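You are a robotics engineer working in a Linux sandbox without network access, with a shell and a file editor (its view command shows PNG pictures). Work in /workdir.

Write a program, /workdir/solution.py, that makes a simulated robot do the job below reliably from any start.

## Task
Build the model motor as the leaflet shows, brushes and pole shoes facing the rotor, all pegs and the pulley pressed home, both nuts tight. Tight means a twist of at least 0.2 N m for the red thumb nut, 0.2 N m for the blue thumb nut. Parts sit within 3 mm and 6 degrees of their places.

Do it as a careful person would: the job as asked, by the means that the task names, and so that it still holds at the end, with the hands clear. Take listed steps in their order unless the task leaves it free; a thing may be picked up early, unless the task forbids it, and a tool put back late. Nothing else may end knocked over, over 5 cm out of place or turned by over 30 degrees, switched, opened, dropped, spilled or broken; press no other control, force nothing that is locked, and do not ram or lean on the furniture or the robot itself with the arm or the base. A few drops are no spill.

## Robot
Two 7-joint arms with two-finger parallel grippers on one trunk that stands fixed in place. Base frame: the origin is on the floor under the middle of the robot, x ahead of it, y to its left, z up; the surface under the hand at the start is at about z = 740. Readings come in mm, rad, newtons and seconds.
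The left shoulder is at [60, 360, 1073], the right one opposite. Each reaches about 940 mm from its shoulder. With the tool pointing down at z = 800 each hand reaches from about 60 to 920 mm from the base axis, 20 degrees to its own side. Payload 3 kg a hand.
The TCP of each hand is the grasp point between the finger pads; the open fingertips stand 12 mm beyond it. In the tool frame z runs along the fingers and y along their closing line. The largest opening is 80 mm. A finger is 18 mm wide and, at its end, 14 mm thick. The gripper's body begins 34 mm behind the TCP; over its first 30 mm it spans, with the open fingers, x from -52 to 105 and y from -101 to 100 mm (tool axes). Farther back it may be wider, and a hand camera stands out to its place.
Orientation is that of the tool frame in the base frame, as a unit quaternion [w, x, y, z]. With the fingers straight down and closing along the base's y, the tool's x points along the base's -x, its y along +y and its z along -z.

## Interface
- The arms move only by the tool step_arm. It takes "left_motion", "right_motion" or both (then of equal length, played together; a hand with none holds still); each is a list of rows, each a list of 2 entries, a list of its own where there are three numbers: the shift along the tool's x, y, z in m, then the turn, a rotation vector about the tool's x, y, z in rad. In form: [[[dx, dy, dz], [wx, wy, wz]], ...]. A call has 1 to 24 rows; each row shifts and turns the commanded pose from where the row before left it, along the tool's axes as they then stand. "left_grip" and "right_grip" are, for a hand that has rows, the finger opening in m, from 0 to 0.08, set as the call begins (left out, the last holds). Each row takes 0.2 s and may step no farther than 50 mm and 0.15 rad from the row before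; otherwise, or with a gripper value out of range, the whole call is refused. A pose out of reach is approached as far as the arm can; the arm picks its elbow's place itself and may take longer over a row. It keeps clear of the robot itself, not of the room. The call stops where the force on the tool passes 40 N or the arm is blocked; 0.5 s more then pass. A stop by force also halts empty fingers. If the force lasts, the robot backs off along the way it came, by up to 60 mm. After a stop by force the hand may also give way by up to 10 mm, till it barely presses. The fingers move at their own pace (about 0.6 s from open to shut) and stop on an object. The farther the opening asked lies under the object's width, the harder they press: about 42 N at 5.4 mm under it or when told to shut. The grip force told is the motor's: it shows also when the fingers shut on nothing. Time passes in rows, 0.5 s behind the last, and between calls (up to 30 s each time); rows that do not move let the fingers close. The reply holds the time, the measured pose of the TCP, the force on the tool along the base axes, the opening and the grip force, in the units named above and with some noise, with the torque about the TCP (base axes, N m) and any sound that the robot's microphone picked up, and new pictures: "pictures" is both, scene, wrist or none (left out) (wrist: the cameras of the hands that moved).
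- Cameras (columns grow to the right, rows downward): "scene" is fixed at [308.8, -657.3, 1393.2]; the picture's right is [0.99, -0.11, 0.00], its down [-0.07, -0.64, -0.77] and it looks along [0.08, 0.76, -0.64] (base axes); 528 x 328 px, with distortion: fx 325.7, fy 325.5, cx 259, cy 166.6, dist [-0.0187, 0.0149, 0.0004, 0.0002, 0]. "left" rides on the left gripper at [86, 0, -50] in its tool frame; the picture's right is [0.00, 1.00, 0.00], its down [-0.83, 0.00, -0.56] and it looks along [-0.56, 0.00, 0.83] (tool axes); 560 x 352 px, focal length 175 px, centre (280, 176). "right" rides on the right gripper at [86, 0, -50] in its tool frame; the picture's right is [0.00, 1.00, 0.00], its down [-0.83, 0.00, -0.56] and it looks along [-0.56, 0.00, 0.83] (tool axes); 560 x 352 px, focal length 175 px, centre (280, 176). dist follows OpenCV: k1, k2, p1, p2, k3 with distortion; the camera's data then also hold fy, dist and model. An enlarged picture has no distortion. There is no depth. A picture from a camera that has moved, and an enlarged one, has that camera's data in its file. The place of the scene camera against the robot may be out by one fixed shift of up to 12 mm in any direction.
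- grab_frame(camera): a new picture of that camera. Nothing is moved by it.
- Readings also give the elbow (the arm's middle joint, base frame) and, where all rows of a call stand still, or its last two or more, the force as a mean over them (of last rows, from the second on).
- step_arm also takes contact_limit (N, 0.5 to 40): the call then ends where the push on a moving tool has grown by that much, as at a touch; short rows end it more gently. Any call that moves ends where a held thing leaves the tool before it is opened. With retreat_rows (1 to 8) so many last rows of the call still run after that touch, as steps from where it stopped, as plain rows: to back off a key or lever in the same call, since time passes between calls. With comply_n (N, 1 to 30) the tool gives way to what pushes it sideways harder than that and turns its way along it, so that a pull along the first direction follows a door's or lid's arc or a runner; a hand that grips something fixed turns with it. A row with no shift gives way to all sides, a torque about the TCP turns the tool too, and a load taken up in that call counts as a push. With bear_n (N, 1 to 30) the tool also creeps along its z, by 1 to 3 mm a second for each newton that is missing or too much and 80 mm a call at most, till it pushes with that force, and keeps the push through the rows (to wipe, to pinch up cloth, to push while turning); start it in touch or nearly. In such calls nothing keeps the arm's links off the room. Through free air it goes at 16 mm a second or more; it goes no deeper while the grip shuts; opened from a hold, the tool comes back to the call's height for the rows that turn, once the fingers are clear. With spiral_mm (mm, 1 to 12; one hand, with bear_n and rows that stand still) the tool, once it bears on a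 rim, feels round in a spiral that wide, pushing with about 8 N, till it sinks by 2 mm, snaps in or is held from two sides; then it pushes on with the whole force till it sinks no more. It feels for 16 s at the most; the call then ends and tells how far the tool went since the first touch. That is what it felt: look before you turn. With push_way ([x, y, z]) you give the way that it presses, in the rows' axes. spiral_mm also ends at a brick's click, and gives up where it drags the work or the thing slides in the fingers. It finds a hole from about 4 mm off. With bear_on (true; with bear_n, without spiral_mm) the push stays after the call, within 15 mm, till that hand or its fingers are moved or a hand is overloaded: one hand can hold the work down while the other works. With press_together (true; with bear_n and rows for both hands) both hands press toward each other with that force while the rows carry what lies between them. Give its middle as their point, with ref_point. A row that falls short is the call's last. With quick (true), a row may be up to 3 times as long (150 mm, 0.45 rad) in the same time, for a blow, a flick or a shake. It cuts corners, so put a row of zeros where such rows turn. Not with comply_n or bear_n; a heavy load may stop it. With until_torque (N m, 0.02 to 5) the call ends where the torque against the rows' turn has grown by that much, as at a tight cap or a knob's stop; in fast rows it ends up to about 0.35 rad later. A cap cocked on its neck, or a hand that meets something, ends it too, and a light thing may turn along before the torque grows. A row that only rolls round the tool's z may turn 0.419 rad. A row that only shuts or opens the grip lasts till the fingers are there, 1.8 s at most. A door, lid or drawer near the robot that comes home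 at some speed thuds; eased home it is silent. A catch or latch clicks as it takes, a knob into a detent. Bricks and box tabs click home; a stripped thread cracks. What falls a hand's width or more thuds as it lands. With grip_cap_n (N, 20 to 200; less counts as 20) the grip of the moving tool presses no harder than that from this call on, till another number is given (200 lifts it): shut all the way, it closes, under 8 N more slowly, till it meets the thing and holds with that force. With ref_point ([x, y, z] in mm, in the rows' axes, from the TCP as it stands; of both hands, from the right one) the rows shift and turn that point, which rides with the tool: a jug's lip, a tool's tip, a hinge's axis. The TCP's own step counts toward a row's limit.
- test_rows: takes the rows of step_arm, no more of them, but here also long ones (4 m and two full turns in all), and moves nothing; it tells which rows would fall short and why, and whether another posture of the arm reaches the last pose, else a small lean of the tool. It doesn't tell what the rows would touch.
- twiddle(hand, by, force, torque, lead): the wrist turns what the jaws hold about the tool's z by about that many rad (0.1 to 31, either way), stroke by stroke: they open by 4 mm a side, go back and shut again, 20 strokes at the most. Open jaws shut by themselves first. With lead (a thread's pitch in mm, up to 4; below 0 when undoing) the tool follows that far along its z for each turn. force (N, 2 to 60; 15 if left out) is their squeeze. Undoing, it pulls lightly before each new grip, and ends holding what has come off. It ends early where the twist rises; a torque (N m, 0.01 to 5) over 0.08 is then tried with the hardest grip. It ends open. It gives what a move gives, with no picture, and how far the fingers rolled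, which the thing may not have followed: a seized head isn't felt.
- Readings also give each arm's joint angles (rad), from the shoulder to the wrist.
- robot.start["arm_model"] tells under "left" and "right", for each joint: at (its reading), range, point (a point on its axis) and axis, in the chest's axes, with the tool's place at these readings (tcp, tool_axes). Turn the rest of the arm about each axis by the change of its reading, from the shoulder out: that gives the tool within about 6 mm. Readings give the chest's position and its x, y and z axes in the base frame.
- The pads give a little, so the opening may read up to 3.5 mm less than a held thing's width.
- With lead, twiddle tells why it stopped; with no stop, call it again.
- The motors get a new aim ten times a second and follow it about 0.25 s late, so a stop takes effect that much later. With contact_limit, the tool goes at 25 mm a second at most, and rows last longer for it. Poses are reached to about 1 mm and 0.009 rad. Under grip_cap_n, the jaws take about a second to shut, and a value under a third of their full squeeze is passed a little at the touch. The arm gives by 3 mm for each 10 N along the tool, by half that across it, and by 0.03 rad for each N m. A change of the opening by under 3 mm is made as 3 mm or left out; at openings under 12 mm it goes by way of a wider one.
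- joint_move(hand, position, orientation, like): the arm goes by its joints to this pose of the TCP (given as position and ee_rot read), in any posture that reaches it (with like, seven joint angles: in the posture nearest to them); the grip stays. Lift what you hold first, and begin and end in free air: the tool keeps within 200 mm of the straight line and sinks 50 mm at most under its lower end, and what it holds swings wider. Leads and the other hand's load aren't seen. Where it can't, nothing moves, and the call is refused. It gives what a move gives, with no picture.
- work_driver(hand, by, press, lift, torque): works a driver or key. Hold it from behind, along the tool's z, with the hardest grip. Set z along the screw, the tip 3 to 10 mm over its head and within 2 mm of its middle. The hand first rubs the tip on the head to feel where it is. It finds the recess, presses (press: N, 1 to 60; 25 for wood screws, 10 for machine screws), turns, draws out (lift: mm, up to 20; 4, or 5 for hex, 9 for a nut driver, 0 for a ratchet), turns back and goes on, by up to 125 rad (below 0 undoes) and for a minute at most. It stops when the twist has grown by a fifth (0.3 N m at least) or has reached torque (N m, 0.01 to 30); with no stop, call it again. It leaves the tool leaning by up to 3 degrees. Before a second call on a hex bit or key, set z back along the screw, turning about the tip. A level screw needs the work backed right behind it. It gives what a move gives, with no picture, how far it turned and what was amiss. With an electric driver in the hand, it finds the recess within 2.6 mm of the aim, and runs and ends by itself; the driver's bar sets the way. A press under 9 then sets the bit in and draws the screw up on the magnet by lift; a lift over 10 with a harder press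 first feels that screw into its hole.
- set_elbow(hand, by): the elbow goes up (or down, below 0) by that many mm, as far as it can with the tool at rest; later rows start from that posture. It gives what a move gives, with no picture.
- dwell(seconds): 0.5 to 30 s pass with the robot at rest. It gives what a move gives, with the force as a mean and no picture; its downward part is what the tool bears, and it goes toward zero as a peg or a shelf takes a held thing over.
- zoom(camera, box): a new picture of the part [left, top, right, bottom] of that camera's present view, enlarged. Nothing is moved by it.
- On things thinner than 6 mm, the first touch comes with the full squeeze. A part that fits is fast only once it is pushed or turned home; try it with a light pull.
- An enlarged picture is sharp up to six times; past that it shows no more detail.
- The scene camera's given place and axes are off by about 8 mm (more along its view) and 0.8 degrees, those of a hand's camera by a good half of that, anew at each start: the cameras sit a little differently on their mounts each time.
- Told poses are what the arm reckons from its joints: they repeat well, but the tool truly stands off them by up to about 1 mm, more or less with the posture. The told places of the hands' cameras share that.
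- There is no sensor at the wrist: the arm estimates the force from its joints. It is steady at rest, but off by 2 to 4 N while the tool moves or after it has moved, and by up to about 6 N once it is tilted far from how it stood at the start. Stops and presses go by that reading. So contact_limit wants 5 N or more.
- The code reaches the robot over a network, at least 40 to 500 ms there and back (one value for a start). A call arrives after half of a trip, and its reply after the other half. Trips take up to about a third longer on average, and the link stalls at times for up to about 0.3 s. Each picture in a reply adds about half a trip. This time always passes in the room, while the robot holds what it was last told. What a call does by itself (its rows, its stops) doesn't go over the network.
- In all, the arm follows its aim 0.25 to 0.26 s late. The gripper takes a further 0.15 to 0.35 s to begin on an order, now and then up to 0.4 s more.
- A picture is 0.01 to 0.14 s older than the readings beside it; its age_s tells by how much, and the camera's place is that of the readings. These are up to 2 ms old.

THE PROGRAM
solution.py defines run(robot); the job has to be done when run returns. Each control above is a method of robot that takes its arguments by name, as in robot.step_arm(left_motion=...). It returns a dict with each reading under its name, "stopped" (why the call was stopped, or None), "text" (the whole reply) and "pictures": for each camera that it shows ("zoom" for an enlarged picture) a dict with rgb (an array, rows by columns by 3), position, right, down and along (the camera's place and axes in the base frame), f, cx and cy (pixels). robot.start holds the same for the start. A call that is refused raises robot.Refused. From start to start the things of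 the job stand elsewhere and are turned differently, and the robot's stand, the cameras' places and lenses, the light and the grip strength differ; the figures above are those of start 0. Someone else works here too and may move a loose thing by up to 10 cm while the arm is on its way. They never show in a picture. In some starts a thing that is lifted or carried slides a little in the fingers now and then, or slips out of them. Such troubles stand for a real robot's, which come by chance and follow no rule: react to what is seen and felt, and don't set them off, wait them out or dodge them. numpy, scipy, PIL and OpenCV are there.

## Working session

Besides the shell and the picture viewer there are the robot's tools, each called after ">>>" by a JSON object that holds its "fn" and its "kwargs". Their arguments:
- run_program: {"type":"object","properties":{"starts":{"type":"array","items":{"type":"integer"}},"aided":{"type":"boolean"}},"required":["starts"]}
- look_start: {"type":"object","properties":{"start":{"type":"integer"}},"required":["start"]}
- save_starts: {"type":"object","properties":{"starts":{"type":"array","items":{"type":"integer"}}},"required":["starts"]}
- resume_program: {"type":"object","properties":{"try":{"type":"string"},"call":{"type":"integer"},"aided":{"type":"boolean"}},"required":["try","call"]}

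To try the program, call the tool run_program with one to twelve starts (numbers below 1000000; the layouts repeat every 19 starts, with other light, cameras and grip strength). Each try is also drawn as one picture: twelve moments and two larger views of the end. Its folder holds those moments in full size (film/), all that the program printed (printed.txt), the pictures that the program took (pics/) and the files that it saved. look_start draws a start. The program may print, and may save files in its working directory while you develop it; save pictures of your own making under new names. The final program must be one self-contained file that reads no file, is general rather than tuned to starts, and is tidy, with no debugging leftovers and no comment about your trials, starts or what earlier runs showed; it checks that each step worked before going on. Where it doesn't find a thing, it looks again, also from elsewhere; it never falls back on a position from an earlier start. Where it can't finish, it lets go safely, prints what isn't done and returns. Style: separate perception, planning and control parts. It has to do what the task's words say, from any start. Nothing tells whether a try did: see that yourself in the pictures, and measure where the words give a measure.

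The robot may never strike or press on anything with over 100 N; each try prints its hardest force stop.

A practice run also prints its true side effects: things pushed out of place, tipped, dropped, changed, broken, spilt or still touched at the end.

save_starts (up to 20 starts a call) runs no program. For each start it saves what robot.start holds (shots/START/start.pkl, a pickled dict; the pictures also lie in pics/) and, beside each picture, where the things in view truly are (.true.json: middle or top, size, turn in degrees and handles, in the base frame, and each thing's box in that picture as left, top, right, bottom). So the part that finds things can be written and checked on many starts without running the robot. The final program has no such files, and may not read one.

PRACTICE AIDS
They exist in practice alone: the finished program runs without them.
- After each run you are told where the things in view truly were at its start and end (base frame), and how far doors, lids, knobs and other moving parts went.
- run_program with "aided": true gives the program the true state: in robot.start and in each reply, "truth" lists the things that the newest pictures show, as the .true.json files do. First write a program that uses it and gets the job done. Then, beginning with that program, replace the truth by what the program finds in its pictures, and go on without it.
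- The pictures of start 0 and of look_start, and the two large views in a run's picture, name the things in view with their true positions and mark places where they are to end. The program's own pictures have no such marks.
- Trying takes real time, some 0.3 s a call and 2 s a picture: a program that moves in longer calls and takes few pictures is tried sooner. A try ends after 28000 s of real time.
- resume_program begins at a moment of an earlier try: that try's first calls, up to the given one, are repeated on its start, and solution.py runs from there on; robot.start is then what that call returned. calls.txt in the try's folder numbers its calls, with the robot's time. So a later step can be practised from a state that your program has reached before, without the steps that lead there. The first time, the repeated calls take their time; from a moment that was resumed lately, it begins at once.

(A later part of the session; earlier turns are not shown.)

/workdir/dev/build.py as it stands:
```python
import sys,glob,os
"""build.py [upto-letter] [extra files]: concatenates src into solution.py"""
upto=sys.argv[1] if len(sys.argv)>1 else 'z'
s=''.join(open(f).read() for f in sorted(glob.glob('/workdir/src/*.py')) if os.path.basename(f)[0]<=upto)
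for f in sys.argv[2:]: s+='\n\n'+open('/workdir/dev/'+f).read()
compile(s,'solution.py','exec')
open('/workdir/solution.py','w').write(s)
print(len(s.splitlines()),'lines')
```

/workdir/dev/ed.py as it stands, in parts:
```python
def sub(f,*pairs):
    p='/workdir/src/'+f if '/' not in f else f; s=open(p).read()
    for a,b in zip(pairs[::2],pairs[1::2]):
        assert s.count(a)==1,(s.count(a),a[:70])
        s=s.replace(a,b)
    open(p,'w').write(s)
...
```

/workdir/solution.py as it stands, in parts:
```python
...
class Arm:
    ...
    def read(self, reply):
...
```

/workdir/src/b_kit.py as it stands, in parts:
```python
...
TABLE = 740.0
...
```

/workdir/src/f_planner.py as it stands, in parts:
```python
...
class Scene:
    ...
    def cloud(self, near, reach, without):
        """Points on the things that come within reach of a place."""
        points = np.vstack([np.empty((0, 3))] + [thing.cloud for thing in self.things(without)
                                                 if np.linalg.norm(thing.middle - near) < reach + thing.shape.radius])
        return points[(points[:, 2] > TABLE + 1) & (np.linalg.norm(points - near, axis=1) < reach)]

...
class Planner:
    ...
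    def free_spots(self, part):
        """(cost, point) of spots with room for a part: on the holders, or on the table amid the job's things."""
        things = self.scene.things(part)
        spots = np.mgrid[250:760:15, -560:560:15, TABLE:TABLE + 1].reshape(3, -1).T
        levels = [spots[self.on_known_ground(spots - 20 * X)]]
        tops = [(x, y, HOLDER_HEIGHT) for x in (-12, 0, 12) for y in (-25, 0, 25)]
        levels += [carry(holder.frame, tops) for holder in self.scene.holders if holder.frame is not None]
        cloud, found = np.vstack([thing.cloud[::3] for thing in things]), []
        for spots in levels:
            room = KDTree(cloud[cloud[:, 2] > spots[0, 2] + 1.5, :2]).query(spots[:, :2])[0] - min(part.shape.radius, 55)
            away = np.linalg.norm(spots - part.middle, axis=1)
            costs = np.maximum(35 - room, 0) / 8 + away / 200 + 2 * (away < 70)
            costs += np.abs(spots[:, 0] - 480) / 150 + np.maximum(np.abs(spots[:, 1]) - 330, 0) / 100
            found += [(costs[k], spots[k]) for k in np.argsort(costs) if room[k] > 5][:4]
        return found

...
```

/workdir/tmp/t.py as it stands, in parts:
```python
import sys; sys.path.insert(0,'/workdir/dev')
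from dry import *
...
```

```bash
cd /workdir; cat src/b_kit.py; cat dev/off.py
```

```text
# ======================================================================================
# The kit. Every part is described as it stands in the finished motor: z up, x along the
# rotor towards the pulley, the origin in the middle of the face that it sits on.
# ======================================================================================

TABLE = 740.0
BASE_HEIGHT = 22.0
AXIS_HEIGHT = 35.5
HOLDER_HEIGHT = 20.0
LEAFLET_PANEL = 100.5
ALONG_X = turn("y", 90)


def peg(x, y, length):
    return lathe([(2, 0), (2, 1.6 - length), (0.8, -length)], "metal", shift(x, y), sides=12)


def post_shape(colour):
    solids = [box((-7, 7), (-24, 24), (0, 27), colour), box((-7, 7), (-8.3, 8.3), (27, 31.3), "brass")]
    strokes = [(np.array([x, y, 27.0]), np.array([x, 8.3 * np.sign(y), 27]), unit([x, 0, 0]))
               for x in (-7, 7) for y in (-24, 24)]
    cheek = [(4.5, 31.3), (8.3, 31.3), (8.3, 41), (6.6, 41), (4.5, 38.4)]
    for side in (-1, 1):
        solids += [box((-7, 7), (8.3 * side, 24 * side), (27, 41), colour), peg(0, 15 * side, 14),
                   Solid([(x, y * side, z) for x in (-7, 7) for y, z in cheek], "brass")]
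        strokes += circle(np.array([0, 15 * side, 41]), 4.0)
    return Shape(solids, strokes)


def cap_shape(colour):
    return Shape([box((-6.7, 6.7), (-23.7, 23.7), (0.3, 14.7), colour), peg(0, -15, 10), peg(0, 15, 10)])


def brush_shape(colour):
    return Shape([box((-6.75, 6.75), (-12.75, 12.75), (0.25, 47.75), colour), peg(0, -7, 14), peg(0, 7, 14),
                  box((-4, 4), (13, 19), (32, 40), "brass"), box((-3, 3), (19, 23.3), (33, 39), "black")])


def shoe_shape(colour):
    lip = [[(11, 38), (11, 56), (13.5, 56), (13.5, 46)], [(13.5, 46), (13.5, 56), (19, 56), (19, 53.5)]]
    solids = [box((-18, 18), (-11, 11), (0, 56), colour), peg(-9.5, 0, 14), peg(9.5, 0, 14),
              lathe([(7.9, 56), (7.9, 82.5), (6.5, 84)], "iron"),
              lathe([(2.8, 84), (2.8, 102), (2, 103)], "metal", sides=12)]
    solids += [Solid([(x, y, z) for x in (-18, 18) for y, z in piece], colour, outline=False) for piece in lip]
    rim = [(11, 38), (13.5, 46), (19, 53.5), (19, 56), (11, 56)]
    strokes = [(np.array([x, *a]), np.array([x, *b]), unit([x, 0, 0])) for x in (-18, 18) for a, b in zip(rim, rim[1:])]
    strokes += [(np.array([-18, 19, 56.0]), np.array([18, 19, 56.0]), facing) for facing in (UP, unit([0, 1, -0.5]))]
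    return Shape(solids, strokes)


def rotor_shape():
    def drum(profile, colour):
        return lathe(profile, colour, ALONG_X)

    return Shape([drum([(20, -10), (20, 30)], "iron"), drum([(3, -87), (4, -86), (4, 85), (3, 86)], "metal"),
                  drum([(7, -66), (7, -61)], "brass"), drum([(7, 45), (7, 50)], "brass"),
                  drum([(8.8, -50), (8.8, -26)], "copper"),
                  drum([(12, -18), (16.3, -15.3), (18, -13), (18, -10)], "copper"),
                  drum([(18, 30), (18, 33), (16.3, 35.3), (12, 38)], "copper")])


def pulley_shape():
    profiles = [[(17, -8), (17, -6), (13, -2)], [(13, -2), (13, 2)], [(13, 2), (17, 6), (17, 8)]]
    return Shape([lathe(profile, "orange", ALONG_X, sides=32) for profile in profiles],
                 circle(np.array([0, 0, -8.0]), 5.1, -1, ALONG_X))


def coil_shape():
    return Shape([lathe([(18.5, 0), (18.5, 2)], "black", sides=32), lathe([(17, 2), (17, 25)], "copper", sides=32),
                  lathe([(18.5, 25), (18.5, 27)], "black", sides=32)],
                 circle(np.array([0, 0, 27.0]), 8.5) + circle(np.zeros(3), 8.5, -1))


def bridge_shape():
    holes = [circle(np.array([0, y, z]), 3.8, facing) for y in (-33, 33) for z, facing in ((10, 1), (0, -1))]
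    return Shape([box((-12, 12), (-47, 47), (0, 10), "metal")], sum(holes, []))


def nut_shape(colour):
    return Shape([lathe([(12.7, 4), (12.7, 14)], colour, sides=32), lathe([(7, 0), (7, 4)], colour, sides=16)],
                 circle(np.array([0, 0, 14.0]), 3.1) + circle(np.zeros(3), 3.1, -1))


SOCKETS = [(x, y * side, 0.0) for x, y in ((-74, 15), (58, 15), (-38, 26), (-38, 40), (0.5, 33), (19.5, 33))
           for side in (-1, 1)]


# Changes of pose after which the base's outline or its markings look much the same from afar.
BASE_LOOK_ALIKES = [np.eye(4), turn("z", 180), shift(-16) @ turn("z", 180), shift(16) @ turn("z", 180), shift(14), shift(-14)]


def base_shape():
    strokes = [stroke for socket in SOCKETS for stroke in circle(np.array(socket), 2.6)]
    for x, y, half_x, half_y in ((-74, 0, 8.5, 25.5), (58, 0, 8.5, 25.5), (-38, -33, 9, 15), (-38, 33, 9, 15),
                                 (10, -33, 20, 13), (10, 33, 20, 13)):
        strokes += rectangle((x, y, 0), half_x, half_y) + rectangle((x, y, 0), half_x - 1.6, half_y - 1.6)
    return Shape([box((-95, 95), (-65, 65), (-BASE_HEIGHT, 0), "grey")], strokes, spacing=2.5)


def holder_shape():
    return Shape([box((-56, 56), (-70, 70), (0, HOLDER_HEIGHT), "wood")], spacing=2.5)


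def leaflet_foot_shape():
    """The lowest row of the leaflet's pictures on its sloping stand; x points to the stand's back."""
    slope = turn("y", -60)
    lines = [((s, -201), (s, 201)) for s in (13.3, 100.4)] + [((6, -210), (6, 210))]
    lines += [((13.3, y), (100.4, y)) for y in (-210, *LEAFLET_PANEL * np.arange(-2, 3), 210)]
    strokes = [(carry(slope, (*a, 0)), carry(slope, (*b, 0)), slope[:3, 2]) for a, b in lines]
    strip = [(x, y, z) for x, z in ((3, 5.2), (52, 90), (52, 5.2)) for y in (-210, 210)]
    return Shape([Solid(strip, "white", outline=False)], strokes, spacing=4)


def leaflet_shape():
    return Shape([Solid([(x, y, z) for x, z in ((0, 0), (153, 265), (196, 0)) for y in (-210, 210)], "white")], spacing=4)


def rotor_rest_shape():
    """In the frame of the rotor that lies on it."""
    return Shape([box((-85, 90), (-22, 22), (-30, -24), "wood")]
                 + [box((x - 5, x + 5), (side * 4.5, side * 13.5), (-24, 3), "wood") for x in (-74, 58) for side in (-1, 1)],
                 spacing=2.5)


def pulley_rest_shape():
    """In the frame of the pulley that stands on it."""
    return Shape([box((-24, 24), (-24, 24), (-22, -12), "wood")], spacing=2.5)


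HALF_TURN = [np.eye(4), turn("z", 180)]


def round_about(axis, step=15):
    return [turn(axis, degrees) for degrees in range(0, 360, step)]


@dataclass(eq=False)
class Thing:
    """Something on the table, and where it is believed to be.

    rests: the ways it usually lies, as (its axis that points up, height of its lowest point).
    twins: the turns that leave it looking the same. last_seen: where it was before it went missing.
    headings: the range of degrees by which it may be turned on the table.
    """
    name: str
    shape: Shape
    rests: list
    twins: list
    frame: np.ndarray = None
    headings = (0, 360)
    last_seen = None
    mounted = False

    @property
    def body(self):
        return self.shape, self.frame

    @property
    def middle(self):
        return carry(self.frame, self.shape.middle)

    @property
    def corners(self):
        return carry(self.frame, self.shape.corners)

    @property
    def cloud(self):
        return carry(self.frame, self.shape.cloud)

    def forget(self):
        if self.frame is not None:
            self.last_seen, self.frame = self.middle, None

    def lies_at_rest(self):
        height = self.corners[:, 2].min() - TABLE
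        return any((self.frame @ twin)[2, :3] @ up > 0.9993 and abs(height - lift - level) < 1.5
                   for up, lift in self.rests for twin in self.twins for level in (0, HOLDER_HEIGHT))


@dataclass(eq=False)
class Part(Thing):
    """A part of the motor.

    seat: its pose on the base. travel: how far it slides home along way, once it has entered.
    fit: "pressed", "loose" or "screwed". pinches: (point, closing axis, width) where jaws can hold it.
    span: how far apart along y two fingertips can bear on it to turn it on the table.
    """
    seat: np.ndarray = None
    travel: float = 0.0
    fit: str = "pressed"
    pinches: list = field(default_factory=list)
    way: np.ndarray = field(default_factory=lambda: -Z)
    span: float = 0.0
    tight = False

    @property
    def goes_on_sideways(self):
        return self.way[2] == 0

    @property
    def sits_firmly(self):
        return self.fit == "pressed" and not self.goes_on_sideways


def motor_parts():
    """The parts in the order of the leaflet."""
    flat = [(X, 0), (-X, 0)]

    def post(colour, x):
        pinches = [((0, 0, z), Y, 48) for z in (8, 15, 22, 29, 35)] + [((0, 0, 20.5), Z, 41)]
        pinches += [((0, y, z), X, 14) for y in (-15, 0, 15) for z in (9, 20)] + [((0, 15, 33), X, 14), ((0, -15, 33), X, 14)]
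        return Part(f"{colour} post", post_shape(colour), flat[:1], HALF_TURN, None, shift(x), 14, "pressed", pinches)

    def cap(colour, x):
        pinches = [((0, 0, 7.5), Y, 47.5), ((0, 0, 7.5), Z, 14.5)] + [((0, y, 7.5), X, 13.5) for y in (-14, 0, 14)]
        return Part(f"{colour} cap", cap_shape(colour), flat[:1], HALF_TURN, None, shift(x, 0, 41), 10, "pressed", pinches)

    def brush(colour, side):
        pinches = [((0, 0, z), Y, 25.5) for z in (8, 14, 20)] + [((0, 0, z), X, 13.5) for z in (10, 25, 40)]
        seat = shift(-38, 33 * side) @ turn("z", 90 + 90 * side)
        return Part(f"{colour} brush holder", brush_shape(colour), flat, [np.eye(4)], None, seat, 14, "pressed", pinches)

    def shoe(colour, side):
        pinches = [((0, 0, z), X, 36) for z in (10, 22, 34, 46)] + [((0, 0, z), Y, 22) for z in (12, 26)]
        pinches += [((0, 0, 72), turn("z", degrees)[:3, 0], 15.8) for degrees in (0, 45, 90, 135)]
        rests = [(Y, 0), (unit([0, -1, 0.145]), 0)]
        seat = shift(10, 33 * side) @ turn("z", 90 + 90 * side)
        return Part(f"{colour} pole shoe", shoe_shape(colour), rests, [np.eye(4)], None, seat, 14, "pressed", pinches)

    def coil(name, side):
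        twins = [flip @ spin for flip in (np.eye(4), shift(z=27) @ turn("x", 180)) for spin in round_about("z")]
        pinches = [((0, 0, 13.5), Y, 37), ((0, 0, 13.5), Z, 27)]
        return Part(name, coil_shape(), [(Z, 0)], twins, None, shift(10, 33 * side, 56), 28, "loose", pinches)

    def nut(colour, side):
        return Part(f"{colour} nut", nut_shape(colour), [(Z, 0)], round_about("z"), None, shift(10, 33 * side, 94),
                    9, "screwed", [((0, 0, 9), Y, 25.5)])

    rotor = Part("rotor", rotor_shape(), [(Z, 10), (Z, 0)], round_about("x"), None, shift(z=AXIS_HEIGHT), 10, "loose",
                 [((10, 0, 0), Y, 40)])
    pulley = Part("pulley", pulley_shape(), [(Z, 5), *flat], round_about("x"), None, shift(82, 0, AXIS_HEIGHT), 12,
                  "pressed", [((0, 0, 0), Y, 34), ((0, 0, 5), X, 16)], -X)
    twins = [flip @ spin for flip in (np.eye(4), shift(z=10) @ turn("x", 180)) for spin in HALF_TURN]
    bridge = Part("bridge", bridge_shape(), [(Z, 0)], twins, None, shift(10, 0, 84), 19, "loose",
                  [((0, y, z), X, 24) for y in (0, -14, 14, -28, 28, -40, 40, -47, 47) for z in (3.5, 6.5)]
                  + [((0, 0, 5), Z, 10)], span=56)
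    return [post("black", -74), post("white", 58), rotor, cap("black", -74), cap("white", 58), pulley,
            brush("yellow", -1), brush("green", 1), shoe("red", -1), shoe("blue", 1),
            coil("first coil", 1), coil("second coil", -1), bridge, nut("red", -1), nut("blue", 1)]


# The hand as boxes (x, y and z ranges) in the tool frame: body, rear block, camera, its rod, wrist.
HAND_BODY = [(-20, 20, -101, 101, -48, -34), (-26, 26, -102, 102, -70, -48), (-32, 32, -102, 102, -150, -70),
             (-52, -20, -17, 17, -82, -45), (70, 108, -17, 17, -84, -46), (25, 75, -8, 8, -104, -66),
             (-46, 46, -46, 46, -215, -105)]
FINGER = [(-9, 9, 0, 15, -7, 12), (-10, 10, 9, 21, -16, -7), (-11, 11, 12, 27.5, -34, -16)]


def finger_boxes(opening):
    half = opening / 2
    return [(x0, x1, *sorted((side * (half + y0), side * (half + y1))), z0, z1)
            for side in (-1, 1) for x0, x1, y0, y1, z0, z1 in FINGER]


@functools.lru_cache(maxsize=None)
def hand_shape(opening, with_camera=True):
    """The hand at a whole-numbered opening; without the camera it is what that camera sees of it."""
    boxes = np.array(finger_boxes(opening) + (HAND_BODY if with_camera else HAND_BODY[:3]), float)
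    if not with_camera:
        boxes += (-1, 1) * 3
    return Shape([box(*b.reshape(3, 2), "hand") for b in boxes], spacing=4)
from common import *
S=load('z');globals().update(S)
def desc(st): return st and f"{st.side[0]} w{st.grasp.width} tcp{np.round(st.grasp.tool[:3,3],0)} tilt{tilt_of(st.tool):.0f} str{st.cost:.1f}"
def world(path):
    st=pickle.load(open(f'/workdir/runs/{path}.pkl','rb')); s0=st['start']
    chest=pose(s0['chest position'],np.array(s0['chest axes']).T)
    K={h:Kinematics(s0['arm_model'][h],chest) for h in('left','right')}
    sc=Scene()
    for t,f in zip([sc.base,*sc.holders,*sc.parts],st['frames']): t.frame=f
    for p,m in zip(sc.parts,st['mounted']): p.mounted=m
    sc.fixtures=[Thing(n,S[n.replace(' ','_')+'_shape'](),[],[],f) for n,f in st['fix']]
    return sc,Planner(sc,K)
def plan(sc,out='/workdir/tmp/a.png',box=None,k=1.2,extra=()):
    b=sc.base.middle; x0,x1,y0,y1=box or (230,900,b[1]-450,b[1]+450)
    im=np.full((int((x1-x0)*k),int((y1-y0)*k),3),255,np.uint8)
    C=dict(red=(220,0,0),orange=(255,140,0),yellow=(220,200,0),green=(0,150,0),blue=(0,60,255),black=(0,0,0),white=(230,230,230),metal=(140,150,160),grey=(180,180,190),iron=(90,90,90),brass=(200,160,40),copper=(170,80,30),wood=(220,190,140),hand=(255,0,255))
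    sol=[(carry(F,s.corners),s.colour) for sh,F in sc.bodies() for s in sh.solids]
    px=lambda P:cv2.convexHull(np.int32(np.c_[(y1-P[:,1])*k,(x1-P[:,0])*k]))
    for P,c in sorted(sol,key=lambda e:e[0][:,2].max() if e[0][:,2].max()<950 else 0): cv2.fillPoly(im,[px(P)],C[c]); cv2.polylines(im,[px(P)],True,(60,60,60))
    for sh,F in extra:
        for s in sh.solids: cv2.polylines(im,[px(carry(F,s.corners))],True,(255,0,255))
    Image.fromarray(im).save(out)
```

View /workdir/start0/pics/000_scene.png

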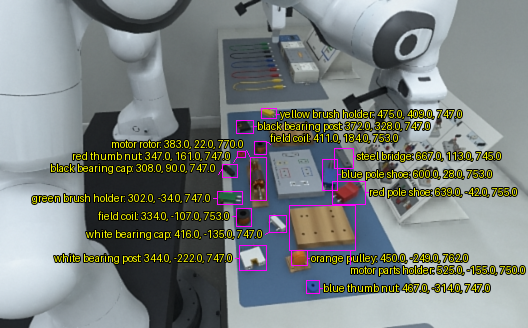

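```bash
cd /workdir/dev; cat > /tmp/e.py <<'E'
import sys; sys.path.insert(0,'/workdir/dev')
from ed import *
sub('f_planner.py','''        cloud, found = np.vstack([thing.cloud[::3] for thing in things]), []
''','''        cloud, found = np.vstack([thing.cloud[::3] for thing in things]), []
        tall = KDTree(np.vstack([cloud[cloud[:, 2] > TABLE + 65, :2], (0, 0)]))
''','''            costs += np.abs(spots[:, 0] - 480) / 150 + np.maximum(np.abs(spots[:, 1]) - 330, 0) / 100
''','''            costs += np.abs(spots[:, 0] - 480) / 150 + np.maximum(np.abs(spots[:, 1]) - 330, 0) / 100
            costs += np.maximum(140 - tall.query(spots[:, :2])[0], 0) / 15
''')
E
python3 /tmp/e.py; cat ed.py; ls ../runs/031_start23; V=1 timeout 570 python3 dry.py 031_start23
```

```text
def sub(f,*pairs):
    p='/workdir/src/'+f if '/' not in f else f; s=open(p).read()
    for a,b in zip(pairs[::2],pairs[1::2]):
        assert s.count(a)==1,(s.count(a),a[:70])
        s=s.replace(a,b)
    open(p,'w').write(s)
def cut(f,start,end,new):
    """replace from start up to (not including) end"""
    p='/workdir/src/'+f if '/' not in f else f; s=open(p).read()
    assert s.count(start)==1,(s.count(start),start)
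    i=s.index(start); j=len(s) if end is None else s.index(end,i+1)
    open(p,'w').write(s[:i]+new+s[j:])
calls.txt
ck_end.pkl
ck_o.pkl
ck_s.pkl
ck_x.pkl
film
film.png
log.txt
pics
printed.txt
solution.py
start23/ck_o 236 blsh:r2LAY yeho:r0LAY DRAG bridge blpo:l0H__0 whpo:r0H__0 roro:r0__0 blca:l0LAY blca:r15H_30 whca:r0LAY whca:l15H_30 pupu:r0__0 yeho:l0H__0 grho:r0H_15 resh:l0H__0 blsh:l9H__0 fico:l0__0 seco:l0__0 brbr:r0__0 renu:r2__0 blnu:r0__0 [the motor is built]
```

```bash
cd /workdir; echo "dict(attempts=5)" > dev/cfg.txt; python3 dev/build.py z xdev.py; python3 -c "import ast;ast.parse(open('solution.py').read())"; df -h /workdir | tail -1; du -sh runs
```

```text
2847 lines
/dev/vda        252G  3.1G   79G   4% /
1.7G	runs
```

>>> {"fn": "run_program", "kwargs": {"starts": [32,33,34,35,36,37,38,39,40,41]}}

```text
start 32: the program ran to its end; ended at 1322 s after 795 calls; force stops 0; side effects: none; picture: runs/032_start32/film.png
truly, at the start (base frame, mm): motor rotor middle [311.0, -63.0, 770.0], turned -162.0 degrees; field coil middle [340.0, 67.0, 753.0], turned 96.0 degrees; field coil middle [553.0, 1.0, 753.0], turned 99.0 degrees; steel bridge middle [413.0, 322.0, 745.0], turned 175.0 degrees; black bearing post middle [516.0, 319.0, 747.0], turned 175.0 degrees; white bearing post middle [583.0, -239.0, 747.0], turned -85.0 degrees; black bearing cap middle [327.0, 291.0, 747.0], turned 9.0 degrees; white bearing cap middle [289.0, -300.0, 747.0], turned -66.0 degrees; orange pulley middle [357.0, -393.0, 762.0], turned -175.0 degrees; yellow brush holder middle [295.0, 161.0, 747.0], turned -75.0 degrees; green brush holder middle [588.0, -158.0, 747.0], turned 23.0 degrees; red pole shoe middle [467.0, 60.0, 772.0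], turned 0.0 degrees; blue pole shoe middle [530.0, -394.0, 753.0], turned -160.0 degrees; red thumb nut middle [669.0, 167.0, 747.0], turned 70.0 degrees; blue thumb nut middle [302.0, -238.0, 747.0], turned 24.0 degrees; motor leaflet middle [766.0, -92.0, 873.0], turned -101.0 degrees
truly, at the end (base frame, mm): motor rotor middle [450.0, -49.0, 798.0], turned 180.0 degrees; field coil middle [417.0, -59.0, 832.0], turned -75.0 degrees; field coil middle [483.0, -60.0, 832.0], turned -139.0 degrees; steel bridge middle [450.0, -61.0, 851.0], turned -92.0 degrees; black bearing post middle [450.0, 24.0, 775.0], turned 90.0 degrees; white bearing post middle [450.0, -108.0, 775.0], turned -90.0 degrees; black bearing cap middle [450.0, 24.0, 806.0], turned -90.0 degrees; white bearing cap middle [450.0, -108.0, 805.0], turned 90.0 degrees; orange pulley middle [449.0, -131.0, 798.0], turned 0.0 degrees; yellow brush holder middle [422.0, -12.0, 779.0], turned -90.0 degrees; green brush holder middle [478.0, -12.0, 779.0], turned -90.0 degrees; red pole shoe middle [421.0, -59.0, 807.0], turned -90.0 degrees; blue pole shoe middle [479.0, -60.0, 807.0], turned -90.0 degrees; red thumb nut middle [417.0, -59.0, 863.0], turned 56.0 degrees; blue thumb nut middle [302.0, -237.0, 747.0], turned 25.0 degrees; pocket meter middle [435.0, -590.0, 748.0], turned -85.0 degrees
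781 the right arm has no free way
783 the right arm has no free way
784 the right arm has no free way
795 not done: blue nut

start 33: the program ran to its end; ended at 1091 s after 647 calls; force stops 2, the hardest at 42 N; side effects: none; picture: runs/032_start33/film.png
truly, at the start (base frame, mm): motor rotor middle [374.0, -114.0, 770.0], turned -177.0 degrees; field coil middle [347.0, 199.0, 753.0], turned 11.0 degrees; field coil middle [637.0, -168.0, 753.0], turned 67.0 degrees; steel bridge middle [447.0, 209.0, 745.0], turned -88.0 degrees; black bearing post middle [607.0, 217.0, 747.0], turned 58.0 degrees; white bearing post middle [486.0, -218.0, 756.0], turned -90.0 degrees; black bearing cap middle [647.0, 60.0, 747.0], turned 45.0 degrees; white bearing cap middle [644.0, -66.0, 747.0], turned 135.0 degrees; orange pulley middle [551.0, -445.0, 762.0], turned 167.0 degrees; yellow brush holder middle [350.0, 325.0, 747.0], turned 71.0 degrees; green brush holder middle [381.0, -268.0, 747.0], turned 98.0 degrees; red pole shoe middle [589.0, 326.0, 755.0], turned -65.0 degrees; blue pole shoe middle [612.0, -240.0, 753.0], turned 32.0 degrees; red thumb nut middle [347.0, 28.0, 747.0], turned 95.0 degrees; blue thumb nut middle [303.0, -118.0, 747.0], turned 11.0 degrees; motor leaflet middle [808.0, -88.0, 873.0], turned -84.0 degrees
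truly, at the end (base frame, mm): motor rotor middle [502.0, -95.0, 798.0], turned 180.0 degrees; field coil middle [534.0, -106.0, 832.0], turned -33.0 degrees; field coil middle [468.0, -105.0, 832.0], turned -113.0 degrees; steel bridge middle [447.0, 209.0, 745.0], turned -88.0 degrees; black bearing post middle [501.0, -21.0, 775.0], turned 90.0 degrees; white bearing post middle [501.0, -153.0, 775.0], turned -90.0 degrees; black bearing cap middle [501.0, -21.0, 806.0], turned -90.0 degrees; white bearing cap middle [501.0, -153.0, 806.0], turned 90.0 degrees; orange pulley middle [502.0, -178.0, 798.0], turned 180.0 degrees; yellow brush holder middle [474.0, -57.0, 779.0], turned -90.0 degrees; green brush holder middle [530.0, -58.0, 780.0], turned -90.0 degrees; red pole shoe middle [472.0, -105.0, 806.0], turned -90.0 degrees; blue pole shoe middle [530.0, -106.0, 807.0], turned -90.0 degrees; pocket meter middle [485.0, -640.0, 748.0], turned -85.0 degrees; teal kit box inner wall middle [500.0, -719.0, 741.0], turned to 0.0 degrees (shut 90.0, open 0.0); teal kit box wall top middle [500.0, -747.0, 741.0], turned to -0.0 degrees (shut 90.0, open 0.0)
truly, parts that move: teal kit box inner wall turns from 90 (shut) to 0 (open) degrees: 0 at the start, 0 to 0 on the way, 0 at the end; teal kit box wall top turns from 90 (shut) to 0 (open) degrees: -0 at the start, -0 to -0 on the way, -0 at the end
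437 the right arm was stopped on its way
437 the right arm has no free way
437 the right arm has no free way
647 not done: bridge, red nut, blue nut

start 34: the program ran to its end; ended at 975 s after 691 calls; force stops 0; side effects: none; picture: runs/032_start34/film.png
truly, at the start (base frame, mm): motor rotor middle [291.0, -112.0, 770.0], turned 174.0 degrees; field coil middle [357.0, 58.0, 753.0], turned -15.0 degrees; field coil middle [276.0, -254.0, 753.0], turned -101.0 degrees; steel bridge middle [323.0, 175.0, 745.0], turned -106.0 degrees; black bearing post middle [575.0, 14.0, 747.0], turned 179.0 degrees; white bearing post middle [563.0, -454.0, 747.0], turned 85.0 degrees; black bearing cap middle [344.0, 132.0, 747.0], turned 35.0 degrees; white bearing cap middle [479.0, -520.0, 747.0], turned -24.0 degrees; orange pulley middle [324.0, -485.0, 762.0], turned 162.0 degrees; yellow brush holder middle [270.0, 93.0, 747.0], turned 14.0 degrees; green brush holder middle [564.0, -101.0, 747.0], turned 1.0 degrees; red pole shoe middle [497.0, 147.0, 755.0], turned -105.0 degrees; blue pole shoe middle [590.0, -283.0, 753.0], turned -143.0 degrees; red thumb nut middle [439.0, 208.0, 747.0], turned 156.0 degrees; blue thumb nut middle [362.0, -366.0, 747.0], turned 157.0 degrees; motor parts holder middle [475.0, 55.0, 750.0], turned -90.0 degrees
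truly, at the end (base frame, mm): motor rotor middle [450.0, -147.0, 798.0], turned 0.0 degrees; field coil middle [357.0, 58.0, 753.0], turned -15.0 degrees; field coil middle [309.0, -291.0, 753.0], turned -11.0 degrees; steel bridge middle [323.0, 175.0, 745.0], turned -106.0 degrees; black bearing post middle [450.0, -74.0, 776.0], turned 90.0 degrees; white bearing post middle [450.0, -206.0, 775.0], turned -90.0 degrees; black bearing cap middle [450.0, -74.0, 806.0], turned -90.0 degrees; white bearing cap middle [450.0, -206.0, 806.0], turned 90.0 degrees; orange pulley middle [450.0, -229.0, 798.0], turned 0.0 degrees; yellow brush holder middle [422.0, -110.0, 779.0], turned -90.0 degrees; green brush holder middle [478.0, -110.0, 779.0], turned -90.0 degrees; red pole shoe middle [421.0, -158.0, 807.0], turned -90.0 degrees; blue pole shoe middle [479.0, -158.0, 807.0], turned -90.0 degrees; red thumb nut middle [439.0, 208.0, 747.0], turned 156.0 degrees; blue thumb nut middle [362.0, -366.0, 747.0], turned 157.0 degrees; pocket meter middle [435.0, -690.0, 748.0], turned -85.0 degrees
182 the right arm has no free way
398 the pulley has to be taken afresh
507 the left arm has no free way
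691 not done: first coil, second coil, bridge, red nut, blue nut

start 35: the program ran to its end; ended at 1614 s after 827 calls; force stops 2, the hardest at 40 N; side effects: none; picture: runs/032_start35/film.png
truly, at the start (base frame, mm): motor rotor middle [465.0, -61.0, 770.0], turned 179.0 degrees; field coil middle [487.0, 157.0, 753.0], turned 46.0 degrees; field coil middle [429.0, -215.0, 753.0], turned 100.0 degrees; steel bridge middle [561.0, 255.0, 745.0], turned 72.0 degrees; black bearing post middle [641.0, 22.0, 751.0], turned -90.0 degrees; white bearing post middle [484.0, -305.0, 747.0], turned 149.0 degrees; black bearing cap middle [575.0, 233.0, 756.0], turned -108.0 degrees; white bearing cap middle [634.0, -414.0, 747.0], turned -164.0 degrees; orange pulley middle [500.0, -435.0, 762.0], turned 156.0 degrees; yellow brush holder middle [689.0, -47.0, 747.0], turned -92.0 degrees; green brush holder middle [573.0, -229.0, 747.0], turned -86.0 degrees; red pole shoe middle [754.0, -25.0, 755.0], turned 149.0 degrees; blue pole shoe middle [729.0, -390.0, 753.0], turned -61.0 degrees; red thumb nut middle [746.0, 132.0, 747.0], turned -85.0 degrees; blue thumb nut middle [480.0, -503.0, 747.0], turned 175.0 degrees; motor parts holder middle [625.0, -305.0, 750.0], turned -90.0 degrees
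truly, at the end (base frame, mm): motor rotor middle [601.0, -96.0, 798.0], turned -180.0 degrees; field coil middle [633.0, -107.0, 832.0], turned -75.0 degrees; field coil middle [567.0, -107.0, 832.0], turned 142.0 degrees; steel bridge middle [602.0, -107.0, 851.0], turned 89.0 degrees; black bearing post middle [601.0, -23.0, 775.0], turned -90.0 degrees; white bearing post middle [601.0, -155.0, 775.0], turned 90.0 degrees; black bearing cap middle [601.0, -23.0, 806.0], turned -90.0 degrees; white bearing cap middle [601.0, -155.0, 806.0], turned 90.0 degrees; orange pulley middle [601.0, -178.0, 798.0], turned -180.0 degrees; yellow brush holder middle [573.0, -59.0, 779.0], turned -90.0 degrees; green brush holder middle [629.0, -59.0, 779.0], turned -90.0 degrees; red pole shoe middle [572.0, -107.0, 807.0], turned -90.0 degrees; blue pole shoe middle [630.0, -107.0, 807.0], turned -90.0 degrees; red thumb nut middle [568.0, -107.0, 863.0], turned -104.0 degrees; blue thumb nut middle [634.0, -107.0, 863.0], turned 157.0 degrees; pocket meter middle [585.0, -640.0, 748.0], turned -85.0 degrees
827 the motor is built

start 36: the program ran to its end; ended at 1826 s after 947 calls; force stops 1, the hardest at 40 N; side effects: none; picture: runs/032_start36/film.png
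truly, at the start (base frame, mm): motor rotor middle [326.0, -134.0, 770.0], turned 178.0 degrees; field coil middle [412.0, -363.0, 753.0], turned 174.0 degrees; steel bridge middle [462.0, 165.0, 745.0], turned 51.0 degrees; black bearing post middle [636.0, 114.0, 747.0], turned -167.0 degrees; white bearing post middle [331.0, -320.0, 747.0], turned -53.0 degrees; black bearing cap middle [393.0, -28.0, 747.0], turned -121.0 degrees; white bearing cap middle [304.0, -424.0, 747.0], turned -154.0 degrees; orange pulley middle [404.0, -461.0, 762.0], turned -157.0 degrees; yellow brush holder middle [617.0, -142.0, 747.0], turned 125.0 degrees; green brush holder middle [547.0, -474.0, 747.0], turned -64.0 degrees; red pole shoe middle [336.0, 36.0, 755.0], turned 66.0 degrees; blue pole shoe middle [617.0, -56.0, 753.0], turned 31.0 degrees; red thumb nut middle [354.0, 109.0, 747.0], turned 117.0 degrees; blue thumb nut middle [642.0, -336.0, 747.0], turned -119.0 degrees; motor parts holder middle [525.0, 55.0, 750.0], turned -90.0 degrees; motor parts holder middle [525.0, -355.0, 750.0], turned -90.0 degrees
truly, at the end (base frame, mm): motor rotor middle [501.0, -147.0, 798.0], turned -179.0 degrees; field coil middle [534.0, -157.0, 832.0], turned -7.0 degrees; field coil middle [468.0, -158.0, 832.0], turned -47.0 degrees; steel bridge middle [501.0, -158.0, 851.0], turned -90.0 degrees; black bearing post middle [500.0, -74.0, 775.0], turned -90.0 degrees; white bearing post middle [501.0, -206.0, 776.0], turned 90.0 degrees; black bearing cap middle [500.0, -74.0, 806.0], turned -90.0 degrees; white bearing cap middle [502.0, -206.0, 806.0], turned 90.0 degrees; orange pulley middle [501.0, -230.0, 798.0], turned -135.0 degrees; yellow brush holder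 middle [473.0, -110.0, 779.0], turned -90.0 degrees; green brush holder middle [529.0, -110.0, 779.0], turned -90.0 degrees; red pole shoe middle [472.0, -158.0, 807.0], turned -90.0 degrees; blue pole shoe middle [530.0, -158.0, 807.0], turned -90.0 degrees; red thumb nut middle [468.0, -158.0, 863.0], turned -81.0 degrees; blue thumb nut middle [534.0, -158.0, 863.0], turned -151.0 degrees; pocket meter middle [485.0, -690.0, 748.0], turned -85.0 degrees
truly, parts that move: teal kit box inner wall turns from 90 (shut) to 0 (open) degrees: 0 at the start, 0 to 0 on the way, 0 at the end
390 the pulley has to be taken afresh
720 the bridge has moved
947 the motor is built

start 37: the program ran to its end; ended at 1450 s after 802 calls; force stops 3, the hardest at 50 N; side effects: none; picture: runs/032_start37/film.png
truly, at the start (base frame, mm): motor rotor middle [349.0, 50.0, 770.0], turned 170.0 degrees; field coil middle [358.0, 277.0, 753.0], turned -68.0 degrees; field coil middle [624.0, -309.0, 753.0], turned -74.0 degrees; steel bridge middle [569.0, 478.0, 745.0], turned 68.0 degrees; black bearing post middle [360.0, 411.0, 747.0], turned 154.0 degrees; white bearing post middle [363.0, -311.0, 747.0], turned -148.0 degrees; black bearing cap middle [597.0, -7.0, 747.0], turned -138.0 degrees; white bearing cap middle [613.0, 87.0, 747.0], turned 61.0 degrees; orange pulley middle [367.0, -139.0, 762.0], turned 162.0 degrees; yellow brush holder middle [694.0, 310.0, 747.0], turned -74.0 degrees; green brush holder middle [315.0, -236.0, 747.0], turned 11.0 degrees; red pole shoe middle [439.0, 355.0, 755.0], turned -177.0 degrees; blue pole shoe middle [633.0, -138.0, 753.0], turned 175.0 degrees; red thumb nut middle [335.0, 213.0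, 747.0], turned 94.0 degrees; blue thumb nut middle [405.0, -217.0, 747.0], turned -73.0 degrees; motor parts holder middle [525.0, 253.0, 750.0], turned -88.0 degrees
truly, at the end (base frame, mm): motor rotor middle [500.0, 53.0, 798.0], turned 180.0 degrees; field coil middle [534.0, 42.0, 832.0], turned -83.0 degrees; field coil middle [467.0, 42.0, 832.0], turned -158.0 degrees; steel bridge middle [500.0, 42.0, 851.0], turned 90.0 degrees; black bearing post middle [501.0, 126.0, 775.0], turned 90.0 degrees; white bearing post middle [500.0, -6.0, 775.0], turned -90.0 degrees; black bearing cap middle [501.0, 126.0, 806.0], turned -90.0 degrees; white bearing cap middle [500.0, -6.0, 806.0], turned 90.0 degrees; orange pulley middle [500.0, -30.0, 798.0], turned 180.0 degrees; yellow brush holder middle [473.0, 90.0, 779.0], turned -90.0 degrees; green brush holder middle [529.0, 90.0, 779.0], turned -90.0 degrees; red pole shoe middle [471.0, 42.0, 807.0], turned -90.0 degrees; blue pole shoe middle [529.0, 41.0, 807.0], turned -90.0 degrees; red thumb nut middle [467.0, 42.0, 863.0], turned 176.0 degrees; blue thumb nut middle [533.0, 41.0, 863.0], turned -68.0 degrees; yellow patch lead middle [426.0, 654.0, 742.0]
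truly, parts that move: teal kit box front wall turns from 90 (shut) to 0 (open) degrees: -0 at the start, -0 to -0 on the way, -0 at the end
602 the first coil has moved
802 the motor is built

start 38: the program ran to its end; ended at 1739 s after 823 calls; force stops 1, the hardest at 40 N; side effects: none; picture: runs/032_start38/film.png
truly, at the start (base frame, mm): motor rotor middle [383.0, 22.0, 770.0], turned -179.0 degrees; field coil middle [411.0, 184.0, 753.0], turned -107.0 degrees; field coil middle [334.0, -107.0, 753.0], turned 161.0 degrees; steel bridge middle [667.0, 113.0, 745.0], turned -175.0 degrees; black bearing post middle [372.0, 328.0, 747.0], turned 15.0 degrees; white bearing post middle [344.0, -222.0, 747.0], turned 105.0 degrees; black bearing cap middle [308.0, 90.0, 747.0], turned 36.0 degrees; white bearing cap middle [416.0, -135.0, 747.0], turned -151.0 degrees; orange pulley middle [450.0, -249.0, 762.0], turned -173.0 degrees; yellow brush holder middle [475.0, 409.0, 747.0], turned 35.0 degrees; green brush holder middle [302.0, -34.0, 747.0], turned -156.0 degrees; red pole shoe middle [639.0, -42.0, 755.0], turned 118.0 degrees; blue pole shoe middle [600.0, 28.0, 753.0], turned 161.0 degrees; red thumb nut middle [347.0, 161.0, 747.0], turned -115.0 degrees; blue thumb nut middle [467.0, -314.0, 747.0], turned -96.0 degrees; motor parts holder middle [525.0, 255.0, 750.0], turned -90.0 degrees
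truly, at the end (base frame, mm): motor rotor middle [500.0, 54.0, 798.0], turned -179.0 degrees; field coil middle [533.0, 43.0, 832.0], turned -88.0 degrees; field coil middle [468.0, 43.0, 832.0], turned -114.0 degrees; steel bridge middle [501.0, 43.0, 851.0], turned 91.0 degrees; black bearing post middle [500.0, 127.0, 775.0], turned 91.0 degrees; white bearing post middle [501.0, -5.0, 775.0], turned 91.0 degrees; black bearing cap middle [500.0, 127.0, 806.0], turned -89.0 degrees; white bearing cap middle [501.0, -5.0, 806.0], turned 91.0 degrees; orange pulley middle [501.0, -29.0, 798.0], turned -180.0 degrees; yellow brush holder middle [472.0, 91.0, 779.0], turned -89.0 degrees; green brush holder middle [528.0, 91.0, 779.0], turned -89.0 degrees; red pole shoe middle [472.0, 43.0, 807.0], turned -90.0 degrees; blue pole shoe middle [529.0, 43.0, 807.0], turned -90.0 degrees; red thumb nut middle [468.0, 43.0, 863.0], turned 75.0 degrees; blue thumb nut middle [533.0, 43.0, 863.0], turned -127.0 degrees; yellow patch lead middle [426.0, 654.0, 742.0]
truly, parts that move: teal kit box front wall turns from 90 (shut) to 0 (open) degrees: -0 at the start, -0 to -0 on the way, -0 at the end
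135 the black post has moved
823 the motor is built

start 39: the program ran to its end; ended at 1754 s after 831 calls; force stops 0; side effects: none; picture: runs/032_start39/film.png
truly, at the start (base frame, mm): motor rotor middle [339.0, 73.0, 770.0], turned -179.0 degrees; field coil middle [383.0, 305.0, 753.0], turned 84.0 degrees; field coil middle [466.0, -359.0, 753.0], turned -63.0 degrees; steel bridge middle [455.0, 365.0, 745.0], turned -86.0 degrees; black bearing post middle [558.0, 403.0, 747.0], turned 138.0 degrees; white bearing post middle [639.0, -36.0, 747.0], turned -66.0 degrees; black bearing cap middle [471.0, 391.0, 754.0], turned 94.0 degrees; white bearing cap middle [355.0, -96.0, 747.0], turned 4.0 degrees; orange pulley middle [475.0, -278.0, 762.0], turned 150.0 degrees; yellow brush holder middle [371.0, 490.0, 747.0], turned 6.0 degrees; green brush holder middle [380.0, -203.0, 747.0], turned 142.0 degrees; red pole shoe middle [636.0, 269.0, 755.0], turned -25.0 degrees; blue pole shoe middle [608.0, 116.0, 753.0], turned 30.0 degrees; red thumb nut middle [407.0, 219.0, 747.0], turned 114.0 degrees; blue thumb nut middle [335.0, -177.0, 747.0], turned 151.0 degrees; motor base middle [500.0, 50.0, 751.0], turned -90.0 degrees
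truly, at the end (base frame, mm): motor rotor middle [500.0, 53.0, 798.0], turned -179.0 degrees; field coil middle [468.0, 41.0, 832.0], turned 110.0 degrees; field coil middle [533.0, 43.0, 832.0], turned -11.0 degrees; steel bridge middle [501.0, 42.0, 851.0], turned -89.0 degrees; black bearing post middle [500.0, 126.0, 775.0], turned -90.0 degrees; white bearing post middle [501.0, -6.0, 775.0], turned -90.0 degrees; black bearing cap middle [500.0, 126.0, 806.0], turned -90.0 degrees; white bearing cap middle [501.0, -6.0, 806.0], turned 90.0 degrees; yellow brush holder middle [472.0, 89.0, 779.0], turned -90.0 degrees; green brush holder middle [528.0, 90.0, 779.0], turned -90.0 degrees; red pole shoe middle [472.0, 42.0, 807.0], turned -90.0 degrees; blue pole shoe middle [529.0, 42.0, 807.0], turned -90.0 degrees; red thumb nut middle [468.0, 42.0, 863.0], turned 106.0 degrees; blue thumb nut middle [533.0, 42.0, 863.0], turned 80.0 degrees; yellow patch lead middle [426.0, 654.0, 742.0]; teal kit box front wall middle [500.0, -625.0, 741.0], turned to -0.0 degrees (shut 90.0, open 0.0)
truly, parts that move: teal kit box front wall turns from 90 (shut) to 0 (open) degrees: -0 at the start, -0 to -0 on the way, -0 at the end
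110 the black post has slipped out of the left hand
632 the first coil has moved
831 the motor is built

start 40: the program ran to its end; ended at 488 s after 302 calls; force stops 0; side effects: none; picture: runs/032_start40/film.png
truly, at the start (base frame, mm): motor rotor middle [288.0, -28.0, 770.0], turned -174.0 degrees; field coil middle [332.0, 151.0, 753.0], turned -85.0 degrees; field coil middle [361.0, -193.0, 753.0], turned -153.0 degrees; steel bridge middle [448.0, 294.0, 745.0], turned -14.0 degrees; black bearing post middle [585.0, 39.0, 747.0], turned 130.0 degrees; white bearing post middle [589.0, -199.0, 747.0], turned 8.0 degrees; black bearing cap middle [472.0, 280.0, 754.0], turned 3.0 degrees; white bearing cap middle [294.0, -317.0, 747.0], turned 108.0 degrees; orange pulley middle [514.0, -417.0, 762.0], turned 148.0 degrees; yellow brush holder middle [410.0, 89.0, 747.0], turned 76.0 degrees; green brush holder middle [248.0, -256.0, 747.0], turned 164.0 degrees; red pole shoe middle [314.0, 247.0, 755.0], turned 3.0 degrees; blue pole shoe middle [449.0, -335.0, 753.0], turned -91.0 degrees; red thumb nut middle [598.0, 140.0, 747.0], turned -141.0 degrees; blue thumb nut middle [572.0, -128.0, 747.0], turned -104.0 degrees; motor parts holder middle [475.0, 155.0, 750.0], turned -90.0 degrees
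truly, at the end (base frame, mm): motor rotor middle [450.0, -49.0, 798.0], turned 180.0 degrees; field coil middle [332.0, 151.0, 753.0], turned -85.0 degrees; field coil middle [361.0, -193.0, 753.0], turned -153.0 degrees; steel bridge middle [448.0, 294.0, 745.0], turned -14.0 degrees; black bearing post middle [450.0, 24.0, 776.0], turned -90.0 degrees; white bearing post middle [450.0, -108.0, 775.0], turned -90.0 degrees; black bearing cap middle [475.0, 167.0, 767.0], turned -83.0 degrees; white bearing cap middle [294.0, -317.0, 747.0], turned 108.0 degrees; orange pulley middle [514.0, -417.0, 762.0], turned 148.0 degrees; yellow brush holder middle [376.0, 89.0, 747.0], turned 76.0 degrees; green brush holder middle [248.0, -256.0, 747.0], turned 164.0 degrees; red pole shoe middle [314.0, 247.0, 755.0], turned 3.0 degrees; blue pole shoe middle [473.0, -269.0, 773.0], turned -1.0 degrees; red thumb nut middle [598.0, 140.0, 747.0], turned -141.0 degrees; blue thumb nut middle [572.0, -128.0, 747.0], turned -104.0 degrees; pocket meter middle [435.0, -590.0, 748.0], turned -85.0 degrees
282 the left arm has no free way
285 the left arm has no free way
288 the left arm has no free way
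302 not done: black cap, white cap, pulley, yellow brush holder,

start 41: the program ran to its end; ended at 1938 s after 937 calls; force stops 0; side effects: none; picture: runs/032_start41/film.png
truly, at the start (base frame, mm): motor rotor middle [367.0, 6.0, 770.0], turned 177.0 degrees; field coil middle [354.0, 154.0, 753.0], turned -178.0 degrees; field coil middle [378.0, -143.0, 753.0], turned 79.0 degrees; steel bridge middle [521.0, 333.0, 745.0], turned 120.0 degrees; black bearing post middle [670.0, 290.0, 747.0], turned 121.0 degrees; white bearing post middle [578.0, -307.0, 747.0], turned 67.0 degrees; black bearing cap middle [483.0, 341.0, 753.0], turned 120.0 degrees; white bearing cap middle [366.0, -310.0, 747.0], turned -48.0 degrees; orange pulley middle [457.0, -341.0, 762.0], turned -173.0 degrees; yellow brush holder middle [383.0, 240.0, 747.0], turned 34.0 degrees; green brush holder middle [407.0, -234.0, 747.0], turned 83.0 degrees; red pole shoe middle [640.0, -87.0, 755.0], turned -52.0 degrees; blue pole shoe middle [628.0, -192.0, 753.0], turned 161.0 degrees; red thumb nut middle [639.0, 120.0, 747.0], turned -156.0 degrees; motor leaflet middle [786.0, 1.0, 873.0], turned -90.0 degrees; motor parts holder middle [525.0, 205.0, 750.0], turned -90.0 degrees
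truly, at the end (base frame, mm): motor rotor middle [500.0, 3.0, 798.0], turned -180.0 degrees; field coil middle [533.0, -9.0, 832.0], turned -15.0 degrees; field coil middle [468.0, -8.0, 832.0], turned 5.0 degrees; steel bridge middle [501.0, -9.0, 851.0], turned 88.0 degrees; black bearing post middle [500.0, 75.0, 775.0], turned -90.0 degrees; white bearing post middle [501.0, -57.0, 775.0], turned 90.0 degrees; black bearing cap middle [500.0, 75.0, 806.0], turned -90.0 degrees; white bearing cap middle [501.0, -57.0, 806.0], turned 90.0 degrees; orange pulley middle [501.0, -80.0, 798.0], turned -180.0 degrees; yellow brush holder middle [472.0, 39.0, 779.0], turned -90.0 degrees; green brush holder middle [529.0, 40.0, 779.0], turned -90.0 degrees; red pole shoe middle [472.0, -9.0, 807.0], turned -90.0 degrees; blue pole shoe middle [529.0, -9.0, 807.0], turned -90.0 degrees; red thumb nut middle [468.0, -9.0, 863.0], turned -162.0 degrees; blue thumb nut middle [533.0, -8.0, 863.0], turned -166.0 degrees; yellow patch lead middle [426.0, 604.0, 742.0]
truly, parts that move: teal kit box wall top turns from 90 (shut) to 0 (open) degrees: -0 at the start, -0 to -0 on the way, -0 at the end
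137 the black post has moved
937 the motor is built
```

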